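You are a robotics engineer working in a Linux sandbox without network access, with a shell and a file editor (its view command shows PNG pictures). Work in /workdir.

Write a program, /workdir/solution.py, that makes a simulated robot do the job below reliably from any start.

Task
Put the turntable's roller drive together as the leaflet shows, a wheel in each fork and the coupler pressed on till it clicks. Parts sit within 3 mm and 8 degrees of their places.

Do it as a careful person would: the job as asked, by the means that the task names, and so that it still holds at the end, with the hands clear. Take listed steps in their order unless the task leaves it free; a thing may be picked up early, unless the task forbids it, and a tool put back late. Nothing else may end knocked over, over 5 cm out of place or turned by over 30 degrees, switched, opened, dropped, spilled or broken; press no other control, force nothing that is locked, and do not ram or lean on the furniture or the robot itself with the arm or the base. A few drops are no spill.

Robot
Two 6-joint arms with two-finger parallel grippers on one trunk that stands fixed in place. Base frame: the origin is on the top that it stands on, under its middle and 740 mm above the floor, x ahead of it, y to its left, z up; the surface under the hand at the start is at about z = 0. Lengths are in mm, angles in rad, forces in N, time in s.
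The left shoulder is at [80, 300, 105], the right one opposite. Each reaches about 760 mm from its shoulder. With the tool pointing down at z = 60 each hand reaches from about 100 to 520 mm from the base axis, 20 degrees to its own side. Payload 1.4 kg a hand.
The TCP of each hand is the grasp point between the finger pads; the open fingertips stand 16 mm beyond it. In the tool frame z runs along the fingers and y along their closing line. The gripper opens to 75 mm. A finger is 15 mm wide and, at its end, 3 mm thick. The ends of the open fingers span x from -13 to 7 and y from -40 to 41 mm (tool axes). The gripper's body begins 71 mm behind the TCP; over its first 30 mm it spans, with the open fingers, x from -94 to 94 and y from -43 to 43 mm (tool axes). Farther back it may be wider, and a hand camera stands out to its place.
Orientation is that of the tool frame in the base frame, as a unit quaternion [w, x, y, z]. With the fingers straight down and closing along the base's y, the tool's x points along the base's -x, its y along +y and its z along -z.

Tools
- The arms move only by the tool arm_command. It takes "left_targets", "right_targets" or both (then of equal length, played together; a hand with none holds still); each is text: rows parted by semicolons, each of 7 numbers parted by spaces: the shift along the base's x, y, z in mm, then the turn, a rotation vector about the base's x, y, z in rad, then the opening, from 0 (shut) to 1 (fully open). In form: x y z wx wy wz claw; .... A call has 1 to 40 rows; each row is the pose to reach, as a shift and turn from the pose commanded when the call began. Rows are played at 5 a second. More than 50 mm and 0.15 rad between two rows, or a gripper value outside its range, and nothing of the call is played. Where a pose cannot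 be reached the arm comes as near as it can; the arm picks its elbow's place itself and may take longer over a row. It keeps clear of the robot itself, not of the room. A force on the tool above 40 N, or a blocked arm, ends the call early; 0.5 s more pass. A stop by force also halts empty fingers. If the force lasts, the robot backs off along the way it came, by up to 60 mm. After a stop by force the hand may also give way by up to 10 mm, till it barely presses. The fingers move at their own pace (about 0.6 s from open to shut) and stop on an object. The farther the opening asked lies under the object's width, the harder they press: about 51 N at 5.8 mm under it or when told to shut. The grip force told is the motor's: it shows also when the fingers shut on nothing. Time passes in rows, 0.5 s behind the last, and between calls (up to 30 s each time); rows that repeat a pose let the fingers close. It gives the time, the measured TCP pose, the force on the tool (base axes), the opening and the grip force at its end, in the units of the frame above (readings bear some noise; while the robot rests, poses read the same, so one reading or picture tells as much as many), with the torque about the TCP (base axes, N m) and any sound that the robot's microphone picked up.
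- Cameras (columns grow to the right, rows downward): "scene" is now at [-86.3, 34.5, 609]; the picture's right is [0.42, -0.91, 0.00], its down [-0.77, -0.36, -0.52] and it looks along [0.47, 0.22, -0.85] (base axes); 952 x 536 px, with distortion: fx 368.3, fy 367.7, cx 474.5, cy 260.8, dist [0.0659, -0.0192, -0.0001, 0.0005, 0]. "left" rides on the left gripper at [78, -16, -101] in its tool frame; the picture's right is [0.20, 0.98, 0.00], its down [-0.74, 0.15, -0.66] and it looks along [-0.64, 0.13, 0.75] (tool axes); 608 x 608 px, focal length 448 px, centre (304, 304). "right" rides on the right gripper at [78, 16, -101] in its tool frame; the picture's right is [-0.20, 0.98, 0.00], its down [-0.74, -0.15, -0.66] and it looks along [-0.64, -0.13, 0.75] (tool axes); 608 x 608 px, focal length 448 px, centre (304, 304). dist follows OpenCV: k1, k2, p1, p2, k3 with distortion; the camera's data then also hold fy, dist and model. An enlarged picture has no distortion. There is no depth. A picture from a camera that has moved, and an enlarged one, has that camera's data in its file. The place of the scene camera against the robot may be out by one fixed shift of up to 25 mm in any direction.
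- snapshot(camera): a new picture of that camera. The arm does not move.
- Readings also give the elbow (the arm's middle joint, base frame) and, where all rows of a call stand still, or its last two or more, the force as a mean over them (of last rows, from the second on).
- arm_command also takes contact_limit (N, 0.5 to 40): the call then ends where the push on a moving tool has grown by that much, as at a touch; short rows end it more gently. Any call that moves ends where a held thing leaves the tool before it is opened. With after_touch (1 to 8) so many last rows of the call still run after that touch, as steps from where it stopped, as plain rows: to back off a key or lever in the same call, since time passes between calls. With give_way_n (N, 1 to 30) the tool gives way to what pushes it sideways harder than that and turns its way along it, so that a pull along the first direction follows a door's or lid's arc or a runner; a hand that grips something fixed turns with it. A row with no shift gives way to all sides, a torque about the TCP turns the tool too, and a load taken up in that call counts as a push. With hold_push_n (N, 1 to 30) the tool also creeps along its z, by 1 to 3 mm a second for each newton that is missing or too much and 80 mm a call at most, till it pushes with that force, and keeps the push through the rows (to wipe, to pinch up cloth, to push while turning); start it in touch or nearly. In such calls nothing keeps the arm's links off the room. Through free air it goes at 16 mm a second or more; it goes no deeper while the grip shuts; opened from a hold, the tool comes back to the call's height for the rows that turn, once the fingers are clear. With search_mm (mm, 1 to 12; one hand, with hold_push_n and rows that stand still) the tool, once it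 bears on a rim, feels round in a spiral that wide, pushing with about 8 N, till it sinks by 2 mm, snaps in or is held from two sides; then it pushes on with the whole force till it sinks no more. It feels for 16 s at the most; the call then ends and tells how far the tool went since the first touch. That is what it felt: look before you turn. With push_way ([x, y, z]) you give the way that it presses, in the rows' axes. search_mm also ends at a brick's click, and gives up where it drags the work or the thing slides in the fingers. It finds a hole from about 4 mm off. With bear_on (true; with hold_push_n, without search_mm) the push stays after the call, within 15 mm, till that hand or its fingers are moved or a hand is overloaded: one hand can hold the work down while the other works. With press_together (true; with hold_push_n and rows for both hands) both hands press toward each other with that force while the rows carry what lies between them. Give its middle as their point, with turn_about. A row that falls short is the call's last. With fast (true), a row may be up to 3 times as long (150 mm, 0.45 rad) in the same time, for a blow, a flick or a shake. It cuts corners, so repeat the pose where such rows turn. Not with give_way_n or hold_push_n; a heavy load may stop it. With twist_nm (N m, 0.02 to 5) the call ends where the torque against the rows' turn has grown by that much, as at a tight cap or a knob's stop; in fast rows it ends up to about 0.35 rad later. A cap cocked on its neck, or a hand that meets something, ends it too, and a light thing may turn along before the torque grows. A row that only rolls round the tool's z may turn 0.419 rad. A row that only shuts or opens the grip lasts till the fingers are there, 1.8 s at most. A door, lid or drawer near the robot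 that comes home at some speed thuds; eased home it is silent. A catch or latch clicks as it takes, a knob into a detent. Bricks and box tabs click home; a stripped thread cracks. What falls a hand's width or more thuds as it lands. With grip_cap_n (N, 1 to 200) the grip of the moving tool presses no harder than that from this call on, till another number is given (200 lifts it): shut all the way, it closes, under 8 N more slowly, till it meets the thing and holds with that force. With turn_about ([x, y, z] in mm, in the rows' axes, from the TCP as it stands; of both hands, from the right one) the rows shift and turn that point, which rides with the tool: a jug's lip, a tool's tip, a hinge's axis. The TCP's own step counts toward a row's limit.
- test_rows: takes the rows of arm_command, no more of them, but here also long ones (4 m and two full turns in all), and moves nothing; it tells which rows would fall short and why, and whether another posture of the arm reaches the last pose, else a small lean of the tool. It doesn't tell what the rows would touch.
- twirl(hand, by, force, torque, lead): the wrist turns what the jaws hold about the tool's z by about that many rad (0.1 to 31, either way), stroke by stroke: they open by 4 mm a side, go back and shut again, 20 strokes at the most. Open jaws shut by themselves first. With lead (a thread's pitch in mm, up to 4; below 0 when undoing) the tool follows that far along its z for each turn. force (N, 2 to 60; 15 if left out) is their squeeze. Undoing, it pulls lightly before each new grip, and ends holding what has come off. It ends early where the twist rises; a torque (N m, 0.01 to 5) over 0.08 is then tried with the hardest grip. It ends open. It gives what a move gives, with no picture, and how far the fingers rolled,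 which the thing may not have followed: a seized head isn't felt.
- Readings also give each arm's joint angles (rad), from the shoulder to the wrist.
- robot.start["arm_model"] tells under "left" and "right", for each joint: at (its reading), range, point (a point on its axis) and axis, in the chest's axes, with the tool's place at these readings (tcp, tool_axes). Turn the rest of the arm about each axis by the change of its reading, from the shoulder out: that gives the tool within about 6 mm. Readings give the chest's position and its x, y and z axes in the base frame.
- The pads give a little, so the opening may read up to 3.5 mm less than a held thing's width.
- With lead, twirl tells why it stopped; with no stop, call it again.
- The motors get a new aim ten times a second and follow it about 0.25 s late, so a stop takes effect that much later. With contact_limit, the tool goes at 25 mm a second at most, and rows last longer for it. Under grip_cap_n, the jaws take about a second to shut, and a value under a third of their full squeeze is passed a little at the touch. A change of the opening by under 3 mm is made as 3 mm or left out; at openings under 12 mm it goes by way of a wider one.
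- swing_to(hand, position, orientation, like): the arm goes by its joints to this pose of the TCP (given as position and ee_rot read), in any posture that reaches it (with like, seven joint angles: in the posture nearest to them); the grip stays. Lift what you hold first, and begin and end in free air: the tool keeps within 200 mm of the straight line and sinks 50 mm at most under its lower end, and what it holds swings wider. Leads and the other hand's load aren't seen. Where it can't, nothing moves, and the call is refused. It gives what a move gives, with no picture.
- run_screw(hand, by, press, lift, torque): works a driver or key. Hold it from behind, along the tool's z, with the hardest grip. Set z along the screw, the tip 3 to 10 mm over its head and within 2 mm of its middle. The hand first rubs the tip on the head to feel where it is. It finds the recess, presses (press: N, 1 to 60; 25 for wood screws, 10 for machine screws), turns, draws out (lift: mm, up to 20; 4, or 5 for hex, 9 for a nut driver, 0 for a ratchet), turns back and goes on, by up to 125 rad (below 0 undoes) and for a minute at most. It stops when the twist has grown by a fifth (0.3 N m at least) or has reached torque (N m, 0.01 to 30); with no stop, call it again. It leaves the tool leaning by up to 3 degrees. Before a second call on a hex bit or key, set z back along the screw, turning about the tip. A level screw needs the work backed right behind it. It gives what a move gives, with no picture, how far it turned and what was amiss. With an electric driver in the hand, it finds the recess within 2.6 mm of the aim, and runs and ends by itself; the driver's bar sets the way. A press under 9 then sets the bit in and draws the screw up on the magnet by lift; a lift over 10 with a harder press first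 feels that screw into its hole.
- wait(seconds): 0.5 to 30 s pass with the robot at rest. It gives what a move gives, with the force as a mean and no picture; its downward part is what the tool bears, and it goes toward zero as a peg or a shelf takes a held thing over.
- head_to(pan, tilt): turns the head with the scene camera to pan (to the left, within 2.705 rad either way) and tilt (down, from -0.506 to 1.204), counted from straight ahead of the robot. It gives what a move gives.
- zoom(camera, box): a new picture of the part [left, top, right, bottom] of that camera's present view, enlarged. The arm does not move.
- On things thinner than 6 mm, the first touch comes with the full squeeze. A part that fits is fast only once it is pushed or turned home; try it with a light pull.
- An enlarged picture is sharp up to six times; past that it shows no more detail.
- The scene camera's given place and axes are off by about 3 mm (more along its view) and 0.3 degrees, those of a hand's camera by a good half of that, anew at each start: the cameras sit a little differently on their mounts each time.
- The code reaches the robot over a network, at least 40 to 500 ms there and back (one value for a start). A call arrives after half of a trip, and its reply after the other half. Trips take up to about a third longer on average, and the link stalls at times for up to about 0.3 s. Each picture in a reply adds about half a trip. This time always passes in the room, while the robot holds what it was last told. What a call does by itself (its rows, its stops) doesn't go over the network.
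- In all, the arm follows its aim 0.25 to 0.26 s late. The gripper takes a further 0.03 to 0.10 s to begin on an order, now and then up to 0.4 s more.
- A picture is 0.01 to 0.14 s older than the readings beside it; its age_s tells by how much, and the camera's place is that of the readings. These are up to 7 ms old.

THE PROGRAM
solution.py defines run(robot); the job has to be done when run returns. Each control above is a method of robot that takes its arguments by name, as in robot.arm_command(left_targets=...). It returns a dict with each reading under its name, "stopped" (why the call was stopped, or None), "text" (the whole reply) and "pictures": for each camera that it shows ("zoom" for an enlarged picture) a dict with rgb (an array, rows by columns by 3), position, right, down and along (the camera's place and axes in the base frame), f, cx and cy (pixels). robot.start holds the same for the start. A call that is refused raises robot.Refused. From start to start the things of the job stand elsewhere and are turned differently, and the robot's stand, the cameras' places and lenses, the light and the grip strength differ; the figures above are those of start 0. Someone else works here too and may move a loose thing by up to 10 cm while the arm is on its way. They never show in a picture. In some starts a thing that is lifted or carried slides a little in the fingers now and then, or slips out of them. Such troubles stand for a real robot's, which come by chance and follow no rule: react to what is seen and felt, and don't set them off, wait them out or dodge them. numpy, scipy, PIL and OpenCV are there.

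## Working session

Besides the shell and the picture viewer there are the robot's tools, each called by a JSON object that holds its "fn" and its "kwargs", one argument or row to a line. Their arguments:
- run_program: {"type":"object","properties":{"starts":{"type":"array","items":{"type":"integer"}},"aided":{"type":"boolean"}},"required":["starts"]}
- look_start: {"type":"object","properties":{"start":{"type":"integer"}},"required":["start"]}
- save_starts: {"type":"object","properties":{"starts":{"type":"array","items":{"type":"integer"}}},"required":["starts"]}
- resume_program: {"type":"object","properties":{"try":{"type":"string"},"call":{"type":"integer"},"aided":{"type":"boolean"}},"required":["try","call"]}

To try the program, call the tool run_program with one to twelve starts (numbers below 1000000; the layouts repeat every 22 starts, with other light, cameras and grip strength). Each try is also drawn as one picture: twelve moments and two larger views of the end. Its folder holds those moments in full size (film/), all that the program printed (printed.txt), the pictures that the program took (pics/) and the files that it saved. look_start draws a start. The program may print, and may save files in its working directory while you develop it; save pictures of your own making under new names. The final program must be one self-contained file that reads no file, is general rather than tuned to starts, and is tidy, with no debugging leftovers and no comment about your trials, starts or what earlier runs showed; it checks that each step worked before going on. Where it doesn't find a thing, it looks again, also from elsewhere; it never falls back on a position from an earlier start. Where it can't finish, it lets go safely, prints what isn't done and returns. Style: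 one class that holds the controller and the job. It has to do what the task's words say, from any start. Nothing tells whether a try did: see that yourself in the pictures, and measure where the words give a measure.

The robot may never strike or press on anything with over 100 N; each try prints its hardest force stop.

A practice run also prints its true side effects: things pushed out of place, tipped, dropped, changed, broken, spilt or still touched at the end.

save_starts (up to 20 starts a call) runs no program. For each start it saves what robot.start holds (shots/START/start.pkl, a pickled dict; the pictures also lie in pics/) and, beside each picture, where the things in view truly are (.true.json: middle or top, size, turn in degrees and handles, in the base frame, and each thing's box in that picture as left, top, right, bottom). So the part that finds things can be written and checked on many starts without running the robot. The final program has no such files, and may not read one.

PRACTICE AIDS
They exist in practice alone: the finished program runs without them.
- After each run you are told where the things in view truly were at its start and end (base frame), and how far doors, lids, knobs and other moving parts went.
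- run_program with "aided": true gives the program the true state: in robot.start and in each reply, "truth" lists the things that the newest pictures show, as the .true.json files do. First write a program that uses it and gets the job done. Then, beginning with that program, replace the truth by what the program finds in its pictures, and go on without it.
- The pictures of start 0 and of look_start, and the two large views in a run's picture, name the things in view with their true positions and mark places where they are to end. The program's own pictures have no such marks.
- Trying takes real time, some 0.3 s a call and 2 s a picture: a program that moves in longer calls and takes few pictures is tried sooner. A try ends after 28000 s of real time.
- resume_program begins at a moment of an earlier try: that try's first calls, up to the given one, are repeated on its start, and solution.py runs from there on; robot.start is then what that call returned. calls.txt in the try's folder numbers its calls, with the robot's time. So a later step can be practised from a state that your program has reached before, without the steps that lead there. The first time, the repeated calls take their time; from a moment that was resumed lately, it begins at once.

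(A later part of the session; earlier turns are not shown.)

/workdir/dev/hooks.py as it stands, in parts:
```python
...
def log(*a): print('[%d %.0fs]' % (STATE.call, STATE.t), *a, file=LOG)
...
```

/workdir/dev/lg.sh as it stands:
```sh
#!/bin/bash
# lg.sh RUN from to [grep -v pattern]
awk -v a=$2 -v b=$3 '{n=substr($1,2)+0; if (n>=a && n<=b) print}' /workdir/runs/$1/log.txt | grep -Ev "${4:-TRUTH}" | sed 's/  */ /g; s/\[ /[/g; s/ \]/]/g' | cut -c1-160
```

```bash
cd /workdir; . dev/env; cat > dev/drift.py <<'E'
import re,glob,sys
for d in sorted(glob.glob('runs/%s_*'%sys.argv[1])):
    out=[];last=None;tag=None
    for l in open(d+'/log.txt'):
        m=re.search(r'pli\[.*?\](-?\d+)/.*gui\[.*?, (\d+)\](-?\d+)/',l)
        if m:
            last=(int(m[3])-int(m[1])+15)%30-15
            if tag: out.append('%s%d'%(tag,last)); tag=None
        if 'insert ' in l: out.append('|'+l.split()[3][:2]+('%d'%last if l.split()[3][:2]=='wh' else ''))
        if 'PEEK' in l and out and not out[-1].startswith('=') : tag=l.split()[3][0]
        if 'SEATED' in l and not out[-1].startswith('='): out.append('=%s'%(l.split('h')[-1].strip()))
        if 'insert coupler' in l: break
    print(d[9:],' '.join(out[4:]))
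E
python dev/drift.py 024; grep -n "does not go" runs/024_start8/log.txt; dev/lg.sh 024_start8 150 260 'fit|bias|PEEK|held' | sed 's/TRUTH.*gui/gui/' | cut -c1-140 | head -120
```

```text
start1 |wh0 s1 s0 b0 o-3 =-3.0 |wh-3 s-2 s-2 b0 o2 =2.1 |wh2 s3 s3 b0 o-3 =-3.0 |co
start10 |wh0 s0 s0 b0 o0 =-0.1 |wh0 s0 s0 b0 o3 =2.2 |wh3 s3 s2 b2 o2 =2.0 |co
start15 |wh1 s0 s1 b1 o0 =-0.1 |wh0 s0 s-1 b-1 o-1 =-1.5 |wh-1 s-1 s-1 b-1 o-1 =-1.5 |co
start18 s0 =0.1 |wh0 s-1 s0 b0 o0 =0.6
start2 |wh-1 s-1 s-1 b-1 o-2 =-1.1 |wh-2 s-2 s-2 b-2 o2 =1.5 |wh1 s2 s2 b2 o2 =1.8 |co
start21 |wh0 s0 s0 b0 o0 =-0.1
start3 |wh0 s1 s-1 b-1 o-4 =-3.8 |wh-3 s-3 s-3 b0 o3 =2.4 |wh3 s2 s2 b-1 o-4 =-3.8 |co
start4 |wh1 s1 s1 b1 o-2 =-2.0 |wh-2 s-2 s-1 b-1 o-1 =-1.1 |wh-1 =-1.3 |co
start43 |wh0 s-1 s0 b0 o-3 =-3.5 |wh-3 s-3 s-3 b-1 o-1 =-1.2
start6 |wh1 s0 s0 b0 o0 =-0.1 |wh0 s1 s0 b0 o3 =2.8 |wh3 s3 s4 b1 o1 =0.8 |co
start7 |wh0 s0 s1 b1 o1 =0.9 |wh1 s0 s1 b1 o1 =1.4 |wh1 s2 s1 b1 o2 =2.1 |co
start8 |wh1 s1 s0 s0 s0 s1 s1 s1 s2 s2 s4 s3 s3 |TR b4 o4 =3.2 |wh4 s4 s3 b0 o0 =-0.3 |wh0 s0 s0 b0 o-3 =-3.7 |wh-3 s-3 s-3 b0 o0 =-0.2 |co
316:[185 241s] !! TROUBLE in insert the wheel does not go into its place
[150 192s] follow l [311.79 232.78 58.94] err [-0.62 0.03 -0.34] dq [-0. 4. -2. 5. -1. 1.] F [-0.9, -0.5, -0.3] w 21.0
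[150 192s] descend left 
[151 192s] gui[257, 235, 42]-92/0 whe[83, 94, 11]-25/0 whe[319, 232, 63]-3/1 whe[330, 0, 11]-1/0 cou[-41, 96, 9]-141/0
[152 192s] AIM [3.64 -0.84 16.8] [0.17 0.33 -0.98]
[154 197s] ease l err [0.19 -0.11 -0.4] dq [1. 2. -0. 1. -0. -0.] trim [-1. -2. 0. 1. 0. 1.] F [0.4, -0.2, 0.2]
[155 197s] gui[257, 235, 42]-92/0 whe[83, 94, 11]-25/0 whe[320, 232, 62]-2/1 whe[330, 0, 11]-1/0 cou[-41, 96, 9]-141/0
[156 197s] AIM [2.79 -0.93 16.33] [-0.19 0.18 -0.11]
[158 202s] ease l err [-0.17 1.21 0.92] dq [-3. -1. -2. 3. 1. -3.] trim [-1. -3. 0. 0. 0. 1.] F [-1.8, -0.5, -0.9]
[159 202s] gui[257, 235, 42]-92/0 whe[83, 94, 11]-25/0 whe[321, 234, 63]-2/1 whe[330, 0, 11]-1/0 cou[-41, 96, 9]-141/0
[160 202s] AIM [2.33 0.64 16.9] [0.16 -0. -0.09]
[162 208s] ease l err [0.16 -0.18 -0.14] dq [2. -3. 3. -3. 3. 6.] trim [0. -3. 2. -1. -0. 2.] F [-0.6, 0.1, 0.1]
[162 208s] SINKS 8.5 True 8.4
[163 208s] gui[258, 236, 42]-92/0 whe[83, 94, 11]-25/0 whe[321, 234, 54]-2/1 whe[330, 0, 11]-1/0 cou[-41, 96, 9]-141/0
[165 213s] ease l err [0.98 0.17 4.21] dq [-0. -7. -9. 15. 1. 3.] trim [0. -3. 2. -1. -0. 2.] F [-0.3, 0.5, 2.8]
[165 213s] SINKS 0 False 4.3
[166 213s] gui[257, 235, 42]-91/2 whe[83, 94, 11]-25/0 whe[320, 234, 50]-2/1 whe[330, 0, 11]-1/0 cou[-41, 96, 9]-141/0
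[167 215s] follow l [313.67 235.1 57.95] err [-0.24 0.24 -1.14] dq [-0. 3. 1. -1. 1. 1.] F [0.8, 0.3, -0.5] w 21.0
[167 215s] descend left 
[168 215s] gui[257, 236, 42]-91/0 whe[83, 94, 11]-25/0 whe[320, 235, 62]-2/1 whe[330, 0, 11]-1/0 cou[-41, 96, 9]-141/0
[169 215s] AIM [2.05 -0.84 15.63] [0.12 0.29 -0.71]
[171 221s] ease l err [0.5 -0.12 -0.19] dq [1. -1. 2. -0. -0. 1.] trim [0. -3. 2. -1. -0. 2.] F [-0.9, -0.5, 0.0]
[171 221s] SINKS 8.5 True 8.4
[172 221s] gui[257, 236, 42]-91/0 whe[83, 94, 11]-25/0 whe[320, 235, 55]-1/1 whe[330, 0, 11]-1/0 cou[-41, 96, 9]-141/0
[174 226s] ease l err [0.88 0.26 3.76] dq [1. -9. -5. 11. 2. 0.] trim [0. -3. 2. -1. -0. 2.] F [-0.2, 0.4, 2.2]
[174 226s] SINKS 0 False 3.9
[175 226s] gui[257, 236, 42]-89/2 whe[83, 94, 11]-25/0 whe[320, 236, 50]-1/1 whe[330, 0, 11]-1/0 cou[-41, 96, 9]-141/0
[176 228s] follow l [313.4 236.28 58.45] err [0.02 0.27 -0.83] dq [-1. 3. 0. -1. -1. -2.] F [0.0, 0.0, -0.7] w 21.0
[176 228s] descend left 
[177 228s] gui[257, 236, 42]-89/0 whe[83, 94, 11]-25/0 whe[321, 236, 62]-1/1 whe[330, 0, 11]-1/0 cou[-41, 96, 9]-141/0
[178 228s] AIM [1.93 -0.47 16.62] [-0.03 0.14 -1.67]
[180 234s] ease l err [0.6 -0. -0.15] dq [2. -0. 1. 1. 2. 2.] trim [0. -3. 2. -1. -0. 2.] F [-1.2, -0.2, -1.4]
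[180 234s] SINKS 8.5 True 8.4
[181 234s] gui[257, 236, 42]-90/0 whe[83, 94, 11]-25/0 whe[320, 236, 55]0/1 whe[330, 0, 11]-1/0 cou[-41, 96, 9]-141/0
[183 240s] ease l err [1.11 -0.38 3.61] dq [-0. -9. -4. 10. -2. 6.] trim [0. -3. 2. -1. -0. 2.] F [-0.5, 0.5, 1.5]
[183 240s] SINKS 0 False 3.7
[184 240s] gui[257, 236, 42]-90/2 whe[83, 94, 11]-25/0 whe[320, 236, 50]1/1 whe[330, 0, 11]-1/0 cou[-41, 96, 9]-141/0
[185 241s] follow l [313.85 236.49 58.85] err [0.78 -0.28 -0.3] dq [2. 6. -6. 3. 3. 6.] F [-0.8, -0.1, -0.5] w 21.0
[185 241s] !! TROUBLE in insert the wheel does not go into its place
[185 241s] withdraw
[186 243s] follow l [313.93 237.09 97.9] err [0.08 0.59 -0.76] dq [-4. 4. -0. 1. -3. -2.] F [-0.5, 0.6, -1.2] w 21.0
[186 243s] set_down left
[188 244s] gui[257, 236, 42]-89/0 whe[83, 94, 11]-25/0 whe[321, 236, 102]1/1 whe[330, 0, 11]-1/0 cou[-41, 96, 9]-141/0
[190 251s] follow l [279.97 50.31 48.4] err [0.52 -0.42 0.77] dq [-2. -2. -2. -1. -0. 9.] F [0.8, -0.3, 1.2] w 21.0
[190 251s] visit left lean 8 q [0.88 0.55 1.41 1.31 1.59 -0.16]
[191 252s] follow l [279.39 50.82 18.76] err [-0.04 0.1 1.14] dq [-1. -6. 3. -2. -0. 4.] F [-0.3, -0.8, 0.6] w 21.0
[192 254s] follow l [279.66 50.44 8.35] err [0.22 -0.29 3.72] dq [-1. -10. -2. 4. -0. 5.] F [0.4, -0.5, 4.5] w 21.0
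[192 254s] release left
[193 254s] gui[257, 236, 42]-89/0 whe[83, 94, 11]-25/0 whe[284, 52, 11]-60/1 whe[330, 0, 11]-1/0 cou[-41, 96, 9]-141/0
[194 256s] grip left 32 -> 32.0 0.0
[195 256s] gui[257, 236, 42]-89/0 whe[83, 94, 11]-25/0 whe[284, 52, 11]-60/0 whe[330, 0, 11]-1/0 cou[-41, 96, 9]-141/0
[196 258s] follow l [279.34 52.45 55.12] err [0.04 1.58 -2.01] dq [-3. 5. 3. 0. -0. -1.] F [-0.3, 0.4, -1.8] w 32.0
[196 258s] inspect wheel 0
[198 264s] follow l [313.22 237.43 105.14] err [-0.75 -0.28 0.12] dq [2. 6. -5. 8. 1. 2.] F [0.2, 0.4, -1.4] w 32.0
[198 264s] visit left lean 0 q [0.21 0.13 1.72 1.3 1.57 0.22]
[198 264s] check wheel 0
[199 264s] gui[257, 236, 42]-89/0 whe[83, 94, 11]-25/0 whe[284, 52, 11]-60/0 whe[330, 0, 11]-1/0 cou[-41, 96, 9]-141/0
[200 264s] TROUBLE NOT SEATED wheel 0 guide h3.2
[202 270s] follow l [313.76 240.44 104.87] err [-1.29 1.15 -0.02] dq [0. -0. 1. 4. 4. 3.] F [0.2, -0.2, -0.3] w 32.0
[202 270s] visit left lean 0 q [0.39 0.02 1.85 1.29 1.57 -1.17]
[202 270s] check wheel 0
[203 270s] gui[257, 236, 42]-89/0 whe[83, 94, 11]-25/0 whe[284, 52, 11]-60/0 whe[330, 0, 11]-1/0 cou[-41, 96, 9]-141/0
[204 270s] TROUBLE NOT SEATED wheel 0 guide h3.1
[204 270s] fetch wheel 
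[204 270s] find wheel
[205 270s] gui[257, 236, 42]-89/0 whe[83, 94, 11]-25/0 whe[284, 52, 11]-60/0 whe[330, 0, 11]-1/0 cou[-41, 96, 9]-141/0
[208 270s] park right
[208 270s] bother left 0.6
[208 270s] bother right 50.6
[208 270s] pick left wheel 
[209 276s] grip left 35 -> 35.0 0.1
[211 282s] follow l [323.36 -0.21 64.03] err [-0.98 -0.74 3.02] dq [3. -4. -6. 8. 0. 2.] F [-2.9, 3.3, -0.8] w 35.0
[211 282s] visit left lean 0 q [0.78 0.64 1.18 1.32 1.57 0.75]
[212 282s] gui[257, 236, 42]-89/0 whe[83, 94, 11]-25/0 whe[284, 52, 11]-60/0 whe[330, 0, 11]-1/0 cou[-41, 96, 9]-141/0
[215 284s] follow l [328.23 -1.15 63.38] err [1.05 -0.7 2.] dq [-0. -1. -8. 3. 2. 1.] F [-0.1, 0.5, -0.1] w 35.0
[215 284s] visit left lean 0 q [0.77 0.65 1.16 1.32 1.58 0.75]
[215 284s] descend left 
[216 284s] AIM [0.39 -1.7 52.26] [-0.13 -0.33 -0.22]
[217 286s] follow l [329.48 -0.62 35.32] err [0.55 -1.18 2.25] dq [1. -8. 2. -5. 0. 1.] F [1.4, -1.3, 0.1] w 35.0
[218 286s] AIM [-0.74 -0.16 23.3] [-0.4 -0.39 0.06]
[219 288s] follow l [329.08 -1.43 13.92] err [0.25 -1.07 2.38] dq [1. -6. 0. -1. -0. 2.] F [-0.1, -0.4, 0.8] w 35.0
[221 292s] ease l err [0.39 0.74 0.74] dq [-1. -0. -2. 5. -0. 0.] trim [0. -3. 2. -1. -0. 2.] F [-1.1, 0.8, -0.4]
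[222 292s] AIM [-0.64 0.4 0.95] [0.17 0.07 -0.01]
[223 294s] grip left 0 -> 20.8 22.5
[224 295s] follow l [328.44 -0.64 50.89] err [0.3 -0.2 -3.16] dq [0. 10. -2. -1. 0. -2.] F [0.5, -0.5, -0.4] w 20.8
[225 295s] insert wheel 0
[227 302s] follow l [317.29 237.5 94.47] err [0.55 0.6 -1.25] dq [1. 2. 3. -5. 6. 3.] F [1.7, -1.0, 0.1] w 20.8
[227 302s] visit left lean 0 q [0.21 0.13 1.76 1.25 1.58 0.21]
[227 302s] descend left 
[228 302s] gui[257, 236, 42]-89/0 whe[83, 94, 11]-25/0 whe[284, 52, 11]-60/0 whe[321, 235, 96]0/2 cou[-41, 96, 9]-141/0
[229 302s] AIM [-0.87 -1.59 49.8] [0.29 -0.45 -0.26]
[230 304s] follow l [317.19 238.81 72.28] err [0.27 -0.15 0.6] dq [-0. -3. 0. -1. -0. 1.] F [0.7, -0.5, 0.7] w 20.8
[231 304s] gui[257, 236, 42]-89/0 whe[83, 94, 11]-25/0 whe[284, 52, 11]-60/0 whe[320, 237, 73]0/2 cou[-41, 96, 9]-141/0
[232 304s] AIM [-0.2 0.14 27.1] [-0.06 0.01 0.02]
[233 305s] follow l [317.4 238.21 61.86] err [0.59 -0.48 -0.25] dq [4. -0. 1. -3. 4. 1.] F [0.3, -0.3, -0.4] w 20.8
[235 309s] ease l err [0.17 -0.42 -0.09] dq [1. -3. 4. -3. -1. 1.] trim [1. -3. 2. -4. -0. 2.] F [-0.2, 0.6, 0.1]
[236 309s] gui[257, 236, 42]-89/0 whe[83, 94, 11]-25/0 whe[284, 52, 11]-60/0 whe[320, 237, 62]1/2 cou[-41, 96, 9]-141/0
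[237 309s] AIM [-0.43 0.46 16.23] [-0.18 -0.12 0.5]
[239 315s] ease l err [0.28 0.67 -1.1] dq [-1. 4. 1. -0. 1. 0.] trim [0. -1. 1. -2. 0. 2.] F [0.7, 1.1, -1.0]
[239 315s] SINKS 8.5 True 7.4
[240 315s] gui[257, 236, 42]-89/0 whe[83, 94, 11]-25/0 whe[284, 52, 11]-60/0 whe[319, 237, 53]0/2 cou[-41, 96, 9]-141/0
[242 320s] ease l err [-0.08 0.42 -0.3] dq [-1. -1. 2. -2. 1. 4.] trim [0. -1. 1. -2. 0. 2.] F [-0.9, 0.7, -0.2]
[242 320s] SINKS 0 True -0.3
[243 320s] gui[257, 236, 42]-90/2 whe[83, 94, 11]-25/0 whe[284, 52, 11]-60/0 whe[320, 237, 46]0/2 cou[-41, 96, 9]-141/0
[245 325s] ease l err [-0.33 0.16 -0.03] dq [-2. -2. 2. -4. -2. -1.] trim [0. -1. 1. -2. 0. 2.] F [-0.5, -0.2, -0.4]
[245 325s] release left
[246 325s] gui[257, 235, 42]-93/1 whe[83, 94, 11]-25/0 whe[284, 52, 11]-60/0 whe[320, 232, 46]-3/2 cou[-41, 96, 9]-141/0
[247 327s] grip left 32 -> 31.8 0.0
[248 327s] gui[257, 235, 42]-93/0 whe[83, 94, 11]-25/0 whe[284, 52, 11]-60/0 whe[320, 233, 45]-3/0 cou[-41, 96, 9]-141/0
[249 328s] follow l [316.19 233.03 91.8] err [-0.49 -0.43 -1.83] dq [2. 1. 6. -5. 0. -0.] F [-0.4, -0.1, -0.5] w 31.8
[249 328s] check wheel 0
[250 328s] gui[257, 235, 42]-93/0 whe[83, 94, 11]-25/0 whe[284, 52, 11]-60/0 whe[320, 233, 45]-3/0 cou[-41, 96, 9]-141/0
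[251 328s] SEATED wheel 0 guide h-0.3
[251 328s] withdraw
[251 328s] fetch wheel 
[251 328s] find wheel
[251 328s] park right 15
[253 330s] gui[257, 235, 42]-93/0 whe[83, 94, 11]-25/0 whe[284, 52, 11]-60/0 whe[320, 233, 45]-3/0 cou[-41, 96, 9]-141/0
[256 330s] park right
[256 330s] bother left 1.7
[256 330s] bother right 53.4
```

```bash
cd /workdir; . dev/env; dev/lg.sh 024_start8 98 160 'PEEK' | sed 's/TRUTH.*gui/gui/; s/whe\[83, 94, 11\]-25.0//; s/whe\[330.*//' | cut -c1-150 | head -130
```

```text
[98 127s] follow l [313.86 235.43 67.72] err [0.32 0.82 0.23] dq [-2. -3. 2. -2. 2. 1.] F [-0.3, -0.1, 1.0] w 21.0
[99 127s] gui[257, 236, 42]-92/0  whe[320, 233, 72]-3/1 
[99 127s] fit plinth 0.92 [235.43 237.68 33.49] h-2.1 t[-0.07 -0.15] moved [0.73 0.37 -0.39] [0.08 -0.22 0.29]
[99 127s] bias [-0.71 -0.23 0.48 1.27 -0.85 -0.38] plinth [235.01 237.77 33.87] h-2.4 t[-0.03 -0.06]
[100 127s] fit wheel 0.91 [314.39 235.21 71.37] h-2.2 t[0.03 0.05] moved [-0.07 -0. 0.14] [-0.09 0.06 0.09]
[100 127s] held [0.01 0.12 8.09] [-0.01 -7.7 -0.16] skew 7.7
[100 127s] fit whole 0.85 [234.95 238.27 46.87] h-2.3 t[-0.03 -0.06] moved [0.01 0.09 0.] [0. 0. -0.06]
[100 127s] AIM [3.98 0.1 26.16] [-0. 0.05 0.03]
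[101 129s] follow l [313.37 234.25 57.55] err [-0.53 -0.79 -0.54] dq [2. -4. 6. -6. -2. 0.] F [1.1, -0.3, -0.1] w 21.0
[103 132s] ease l err [0.63 0.6 -0.26] dq [-0. 0. 1. 1. 2. -3.] trim [-1. -2. 1. -0. -0. -2.] F [-0.9, -0.1, -0.7]
[104 132s] gui[257, 236, 42]-92/0  whe[321, 234, 62]-3/1 
[104 132s] fit plinth 0.91 [233.8 237.08 34.28] h-2.4 t[0.21 0.01] moved [-1.21 -0.69 0.41] [-0.07 0.24 -0.]
[104 132s] bias [-0.74 -0.23 0.45 1.18 -0.82 -0.32] plinth [234.48 236.99 34.09] h-2.3 t[0.08 0.01]
[105 132s] fit wheel 0.94 [314.82 235.77 61.26] h-2.3 t[-0. -0.35] moved [-0.02 0. 0.02] [0.17 0.02 0.03]
[105 132s] held [0.03 0.12 8.07] [-0.01 -7.67 -0.19] skew 7.7
[105 132s] fit whole 0.84 [234.4 237.55 47.09] h-2.2 t[0.08 0.01] moved [-0.04 0.04 0.] [-0. -0. -0.03]
[105 132s] AIM [1.72 1.32 16.2] [0.18 -0.07 -0.1]
[107 137s] ease l err [0.4 -0.8 -0.06] dq [1. -3. 4. -3. -3. 2.] trim [-1. -2. -0. -1. -1. -0.] F [-0.2, 0.5, -0.6]
[108 137s] gui[257, 236, 42]-92/0  whe[320, 233, 62]-3/1 
[108 137s] fit plinth 0.93 [234.63 236.74 34.19] h-2.4 t[-0.05 0.04] moved [0.15 -0.25 0.1] [-0.03 -0.12 -0.03]
[108 137s] bias [-0.74 -0.2 0.47 1.17 -0.81 -0.31] plinth [234.54 236.83 34.05] h-2.4 t[-0.01 0.02]
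[109 137s] fit wheel 0.91 [313.77 233.79 61.3] h-2.2 t[-0.05 0.02] moved [-0.01 -0.01 0.02] [0.15 -0.06 -0.06]
[109 137s] held [0.04 0.11 8.05] [-0.01 -7.73 -0.12] skew 7.7
[109 137s] fit whole 0.85 [234.43 237.36 47.05] h-2.2 t[-0.01 0.02] moved [-0.02 -0.03 0.] [-0. -0. 0.04]
[109 137s] AIM [2.7 -0.56 16.02] [-0.17 -0.04 -0.01]
[111 143s] ease l err [-0.15 0.23 -0.02] dq [-0. 2. -2. 2. 0. -2.] trim [-1. -1. -2. 1. 1. -1.] F [-1.1, -0.2, -0.5]
[111 143s] SINKS 8.5 True 8.5
[112 143s] gui[258, 236, 42]-92/0  whe[321, 234, 54]-3/1 
[114 148s] ease l err [0.22 0.28 4.21] dq [-2. -7. -10. 13. -2. 0.] trim [-1. -1. -2. 1. 1. -1.] F [0.8, 0.0, 1.2]
[114 148s] SINKS 0 False 4.2
[115 148s] gui[257, 235, 42]-93/2  whe[321, 234, 50]-2/1 
[116 150s] follow l [314.08 234.25 57.65] err [0.69 0.02 -1.56] dq [-0. 9. -4. 0. 0. 0.] F [-1.1, 0.1, -1.0] w 21.0
[116 150s] descend left 
[117 150s] gui[257, 235, 42]-93/0  whe[321, 234, 61]-2/1 
[117 150s] fit plinth 0.90 [234.74 236.62 34.38] h-2.6 t[-0.1 -0.07] moved [0.2 -0.21 0.34] [0.09 -0.09 -0.25]
[117 150s] bias [-0.73 -0.14 0.5 1.15 -0.84 -0.35] plinth [234.58 236.56 34.1] h-2.7 t[-0.03 -0.04]
[118 150s] fit wheel 0.94 [314.9 234.21 60.62] h-2.2 t[0.4 -0.14] moved [-0. -0. -0.] [0.1 0.02 -0.03]
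[118 150s] held [0.04 0.11 8.05] [-0.01 -7.7 -0.09] skew 7.7
[118 150s] fit whole 0.87 [234.25 236.52 47.1] h-3.1 t[-0.03 -0.04] moved [-0.22 -0.55 -0.] [0. 0. -0.57]
[118 150s] AIM [1.39 1.98 15.44] [-0.01 0.44 0.82]
[119 152s] follow l [314.29 232.29 66.15] err [1.13 0.08 -1.64] dq [-0. 12. -7. 2. 2. -0.] F [0.2, 0.7, -0.5] w 21.0
[120 152s] gui[257, 235, 42]-93/0  whe[322, 232, 70]-3/1 
[120 152s] fit plinth 0.92 [234.31 236.99 34.08] h-2.7 t[0.01 -0.15] moved [-0.28 0.44 -0.02] [0.11 0.05 -0.08]
[120 152s] bias [-0.74 -0.14 0.49 1.12 -0.91 -0.38] plinth [234.41 236.79 34.03] h-2.8 t[0. -0.08]
[121 152s] fit wheel 0.89 [315.37 232.14 69.36] h-3.2 t[0.65 -0.21] moved [0.04 -0. -0.11] [0.05 0.3 -0.09]
[121 152s] fit wheel 0.90 [315.38 232.14 69.33] h-3.2 t[0.69 -1.15] moved [0.05 -0.01 -0.15] [0.99 0.34 -0.13]
[121 152s] held [-0.02 0.11 8.16] [0. -7.4 0.] skew 7.4
[121 152s] fit whole 0.87 [234.07 236.66 47.03] h-3.1 t[0. -0.08] moved [-0.01 -0.08 -0.] [-0. -0. 0.08]
[121 152s] AIM [1.71 -0.12 24.33] [0.08 0.65 -0.11]
[122 153s] follow l [315.19 232.28 56.37] err [2.23 -0.04 -1.91] dq [-0. 8. -3. -6. 2. 2.] F [2.3, -0.8, -0.1] w 21.0
[124 157s] ease l err [0.3 0.24 -0.37] dq [-0. 3. -1. 3. 0. -0.] trim [-1. -1. -2. 1. 1. -1.] F [0.0, -0.6, 0.0]
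[125 157s] gui[257, 235, 42]-93/0  whe[320, 232, 62]-3/1 
[125 157s] fit plinth 0.92 [234.3 236.27 33.95] h-2.5 t[0.13 0.14] moved [-0.12 -0.52 -0.08] [-0.22 0.13 0.28]
[125 157s] bias [-0.74 -0.16 0.47 1.1 -0.83 -0.39] plinth [234.59 236.55 33.99] h-2.5 t[0.05 0.08]
[126 157s] fit wheel 0.92 [313.8 232.85 61.44] h-3.0 t[-0.18 -0.34] moved [-0.03 -0. 0.11] [0.13 -0.34 0.04]
[126 157s] held [0.03 0.1 8.06] [-0. -7.73 -0.04] skew 7.7
[126 157s] fit whole 0.85 [234.27 236.44 46.99] h-2.8 t[0.05 0.08] moved [0.01 -0.01 0.] [-0. -0. 0.]
[126 157s] AIM [2.56 0.32 16.31] [0.27 -0.22 -0.24]
[128 163s] ease l err [0.2 0.92 0.17] dq [-2. -2. 2. -0. 3. 3.] trim [-1. -2. -1. -1. 0. -1.] F [-0.3, 0.3, 0.6]
[128 163s] SINKS 8.5 True 8.7
[129 163s] gui[257, 235, 42]-93/0  whe[320, 232, 54]-3/1 
[131 169s] ease l err [-0.45 0.89 4.47] dq [-2. -6. -12. 13. 3. -1.] trim [-1. -2. -1. -1. 0. -1.] F [0.6, -0.8, 2.5]
[131 169s] SINKS 0 False 4.4
[132 169s] gui[257, 235, 42]-93/2  whe[321, 233, 50]-3/1 
[133 170s] follow l [313.34 232.24 58.03] err [0.15 -0.21 -1.05] dq [-0. 1. 3. -5. -1. -1.] F [-0.4, 0.5, -1.6] w 21.0
[133 170s] descend left 
[134 170s] gui[257, 235, 42]-93/0  whe[320, 232, 62]-3/1 
[134 170s] fit plinth 0.92 [234.97 236.06 33.67] h-2.6 t[-0.01 0.11] moved [0.38 -0.49 -0.32] [-0.03 -0.06 -0.12]
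[134 170s] bias [-0.75 -0.19 0.46 1.16 -0.79 -0.36] plinth [234.84 236.2 33.91] h-2.6 t[-0.01 0.06]
[135 170s] fit wheel 0.93 [314.14 232.47 61.59] h-2.8 t[0.05 0.09] moved [-0. 0. -0.] [0.03 0.01 -0.]
[135 170s] held [0.03 0.11 8.06] [-0. -7.72 -0.04] skew 7.7
[135 170s] fit whole 0.83 [234.28 236.13 46.91] h-3.0 t[-0.01 0.06] moved [-0.23 0.05 -0.] [0. -0. -0.14]
[135 170s] AIM [1.44 0.55 16.52] [-0.06 0.05 0.25]
[137 175s] ease l err [-1.52 0.36 0.73] dq [-1. 1. -5. -0. 3. 1.] trim [-1. -2. -1. -1. 0. -1.] F [0.2, 0.2, -0.3]
[138 175s] gui[257, 235, 42]-93/0  whe[321, 231, 63]-3/1 
[138 175s] fit plinth 0.91 [234.83 236.76 33.9] h-2.6 t[-0.03 -0.] moved [-0. 0.56 -0.01] [0.06 -0.02 0.]
[138 175s] bias [-0.75 -0.2 0.46 1.18 -0.79 -0.36] plinth [234.74 236.77 33.97] h-2.6 t[-0.01 -0.]
[139 175s] fit wheel 0.94 [314.82 232.23 62.14] h-2.9 t[-0.21 -0.05] moved [-0.02 0.01 0.04] [0.01 0.05 0.09]
[139 175s] held [0.06 0.11 8.03] [-0.01 -7.67 -0.13] skew 7.7
[139 175s] fit whole 0.85 [234.22 236.75 46.97] h-3.1 t[-0.01 -0.] moved [0.04 0.06 0.] [-0. -0. -0.03]
[139 175s] AIM [0.7 -0.21 17.1] [0.05 -0.2 0.16]
[141 180s] ease l err [-0. -0.35 -0.28] dq [0. -1. 2. -2. -3. -4.] trim [-1. -3. 1. -1. -1. -1.] F [0.4, -0.3, 0.3]
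[142 180s] gui[257, 235, 42]-93/0  whe[319, 231, 62]-4/1 
[142 180s] fit plinth 0.91 [234.83 236.92 34.08] h-2.4 t[0.01 -0.02] moved [0.09 0.15 0.11] [0.02 0.02 0.14]
[142 180s] bias [-0.75 -0.19 0.46 1.17 -0.8 -0.36] plinth [234.86 236.89 34.02] h-2.4 t[0. -0.01]
[143 180s] fit wheel 0.90 [313.25 232.16 61.24] h-3.3 t[-0.1 0.] moved [0.02 0. -0.03] [0.2 -0.05 -0.05]
[143 180s] held [0.04 0.11 8.06] [-0.01 -7.71 -0.08] skew 7.7
[143 180s] fit whole 0.85 [234.28 236.86 47.02] h-2.9 t[0. -0.01] moved [-0.06 -0.01 0.] [-0. -0. -0.]
[143 180s] AIM [2.2 -0.67 15.96] [-0.23 -0.09 -0.39]
[145 185s] ease l err [-0.68 -0.08 0.18] dq [-0. 1. -2. -0. -1. -2.] trim [-1. -2. 0. 1. 0. 1.] F [0.2, 0.4, -0.3]
[145 185s] SINKS 8.5 True 8.6
[146 185s] gui[257, 235, 42]-92/0  whe[320, 232, 54]-3/1 
[148 191s] ease l err [-0.18 0.81 4.13] dq [-0. -7. -9. 11. 6. 6.] trim [-1. -2. 0. 1. 0. 1.] F [-0.2, -0.4, 1.1]
[148 191s] SINKS 0 False 4.1
[149 191s] gui[257, 236, 42]-92/2  whe[320, 233, 50]-3/1 
[150 192s] follow l [311.79 232.78 58.94] err [-0.62 0.03 -0.34] dq [-0. 4. -2. 5. -1. 1.] F [-0.9, -0.5, -0.3] w 21.0
[150 192s] descend left 
[151 192s] gui[257, 235, 42]-92/0  whe[319, 232, 63]-3/1 
[151 192s] fit plinth 0.93 [234.29 236.22 34.33] h-2.5 t[0.07 0.11] moved [-0.58 -0.67 0.31] [-0.12 0.06 -0.12]
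[151 192s] bias [-0.75 -0.17 0.47 1.12 -0.75 -0.31] plinth [234.5 236.27 34.09] h-2.5 t[0.03 0.05]
[152 192s] fit wheel 0.93 [312.95 232.93 62.07] h-2.8 t[0.36 -0.27] moved [0. 0. -0.01] [0.15 0. 0.]
[152 192s] held [0.03 0.12 8.06] [-0.01 -7.7 -0.09] skew 7.7
[152 192s] fit whole 0.85 [233.6 236.26 47.09] h-1.8 t[0.03 0.05] moved [-0.33 0.01 0.] [0. 0. 1.21]
[152 192s] AIM [3.64 -0.84 16.8] [0.17 0.33 -0.98]
[154 197s] ease l err [0.19 -0.11 -0.4] dq [1. 2. -0. 1. -0. -0.] trim [-1. -2. 0. 1. 0. 1.] F [0.4, -0.2, 0.2]
[155 197s] gui[257, 235, 42]-92/0  whe[320, 232, 62]-2/1 
[155 197s] fit plinth 0.91 [234.78 237.09 33.68] h-2.5 t[0.01 -0.16] moved [0.27 0.82 -0.41] [0.22 -0.02 0.05]
[155 197s] bias [-0.75 -0.21 0.45 1.14 -0.82 -0.32] plinth [234.78 236.8 33.92] h-2.4 t[-0.01 -0.08]
[156 197s] fit wheel 0.91 [314.04 233.39 61.37] h-1.8 t[0.16 -0.18] moved [-0.02 -0. 0.03] [0.29 0.01 -0.]
[156 197s] held [0.05 0.12 8.03] [-0.01 -7.68 -0.08] skew 7.7
[156 197s] fit whole 0.84 [233.94 236.75 46.92] h-1.7 t[-0.01 -0.08] moved [0.07 -0.02 0.] [-0. -0. 0.]
[156 197s] AIM [2.79 -0.93 16.33] [-0.19 0.18 -0.11]
[158 202s] ease l err [-0.17 1.21 0.92] dq [-3. -1. -2. 3. 1. -3.] trim [-1. -3. 0. 0. 0. 1.] F [-1.8, -0.5, -0.9]
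[159 202s] gui[257, 235, 42]-92/0  whe[321, 234, 63]-2/1 
[159 202s] fit plinth 0.91 [235.19 237.17 34.13] h-2.3 t[-0.09 0.05] moved [0.41 0.36 0.21] [-0.13 -0.08 0.13]
[159 202s] bias [-0.75 -0.18 0.47 1.15 -0.81 -0.32] plinth [234.97 237.28 34.03] h-2.3 t[-0.03 0.02]
[160 202s] fit wheel 0.94 [314.79 235.59 62.02] h-1.7 t[-0.04 -0.35] moved [0.01 -0. -0.01] [0.21 -0.04 -0.03]
[160 202s] held [0.05 0.11 8.04] [-0. -7.71 -0.05] skew 7.7
[160 202s] fit whole 0.85 [234.11 237.28 47.03] h-1.7 t[-0.03 0.02] moved [-0.01 0.04 0.] [0. -0. -0.04]
[160 202s] AIM [2.33 0.64 16.9] [0.16 -0. -0.09]
```

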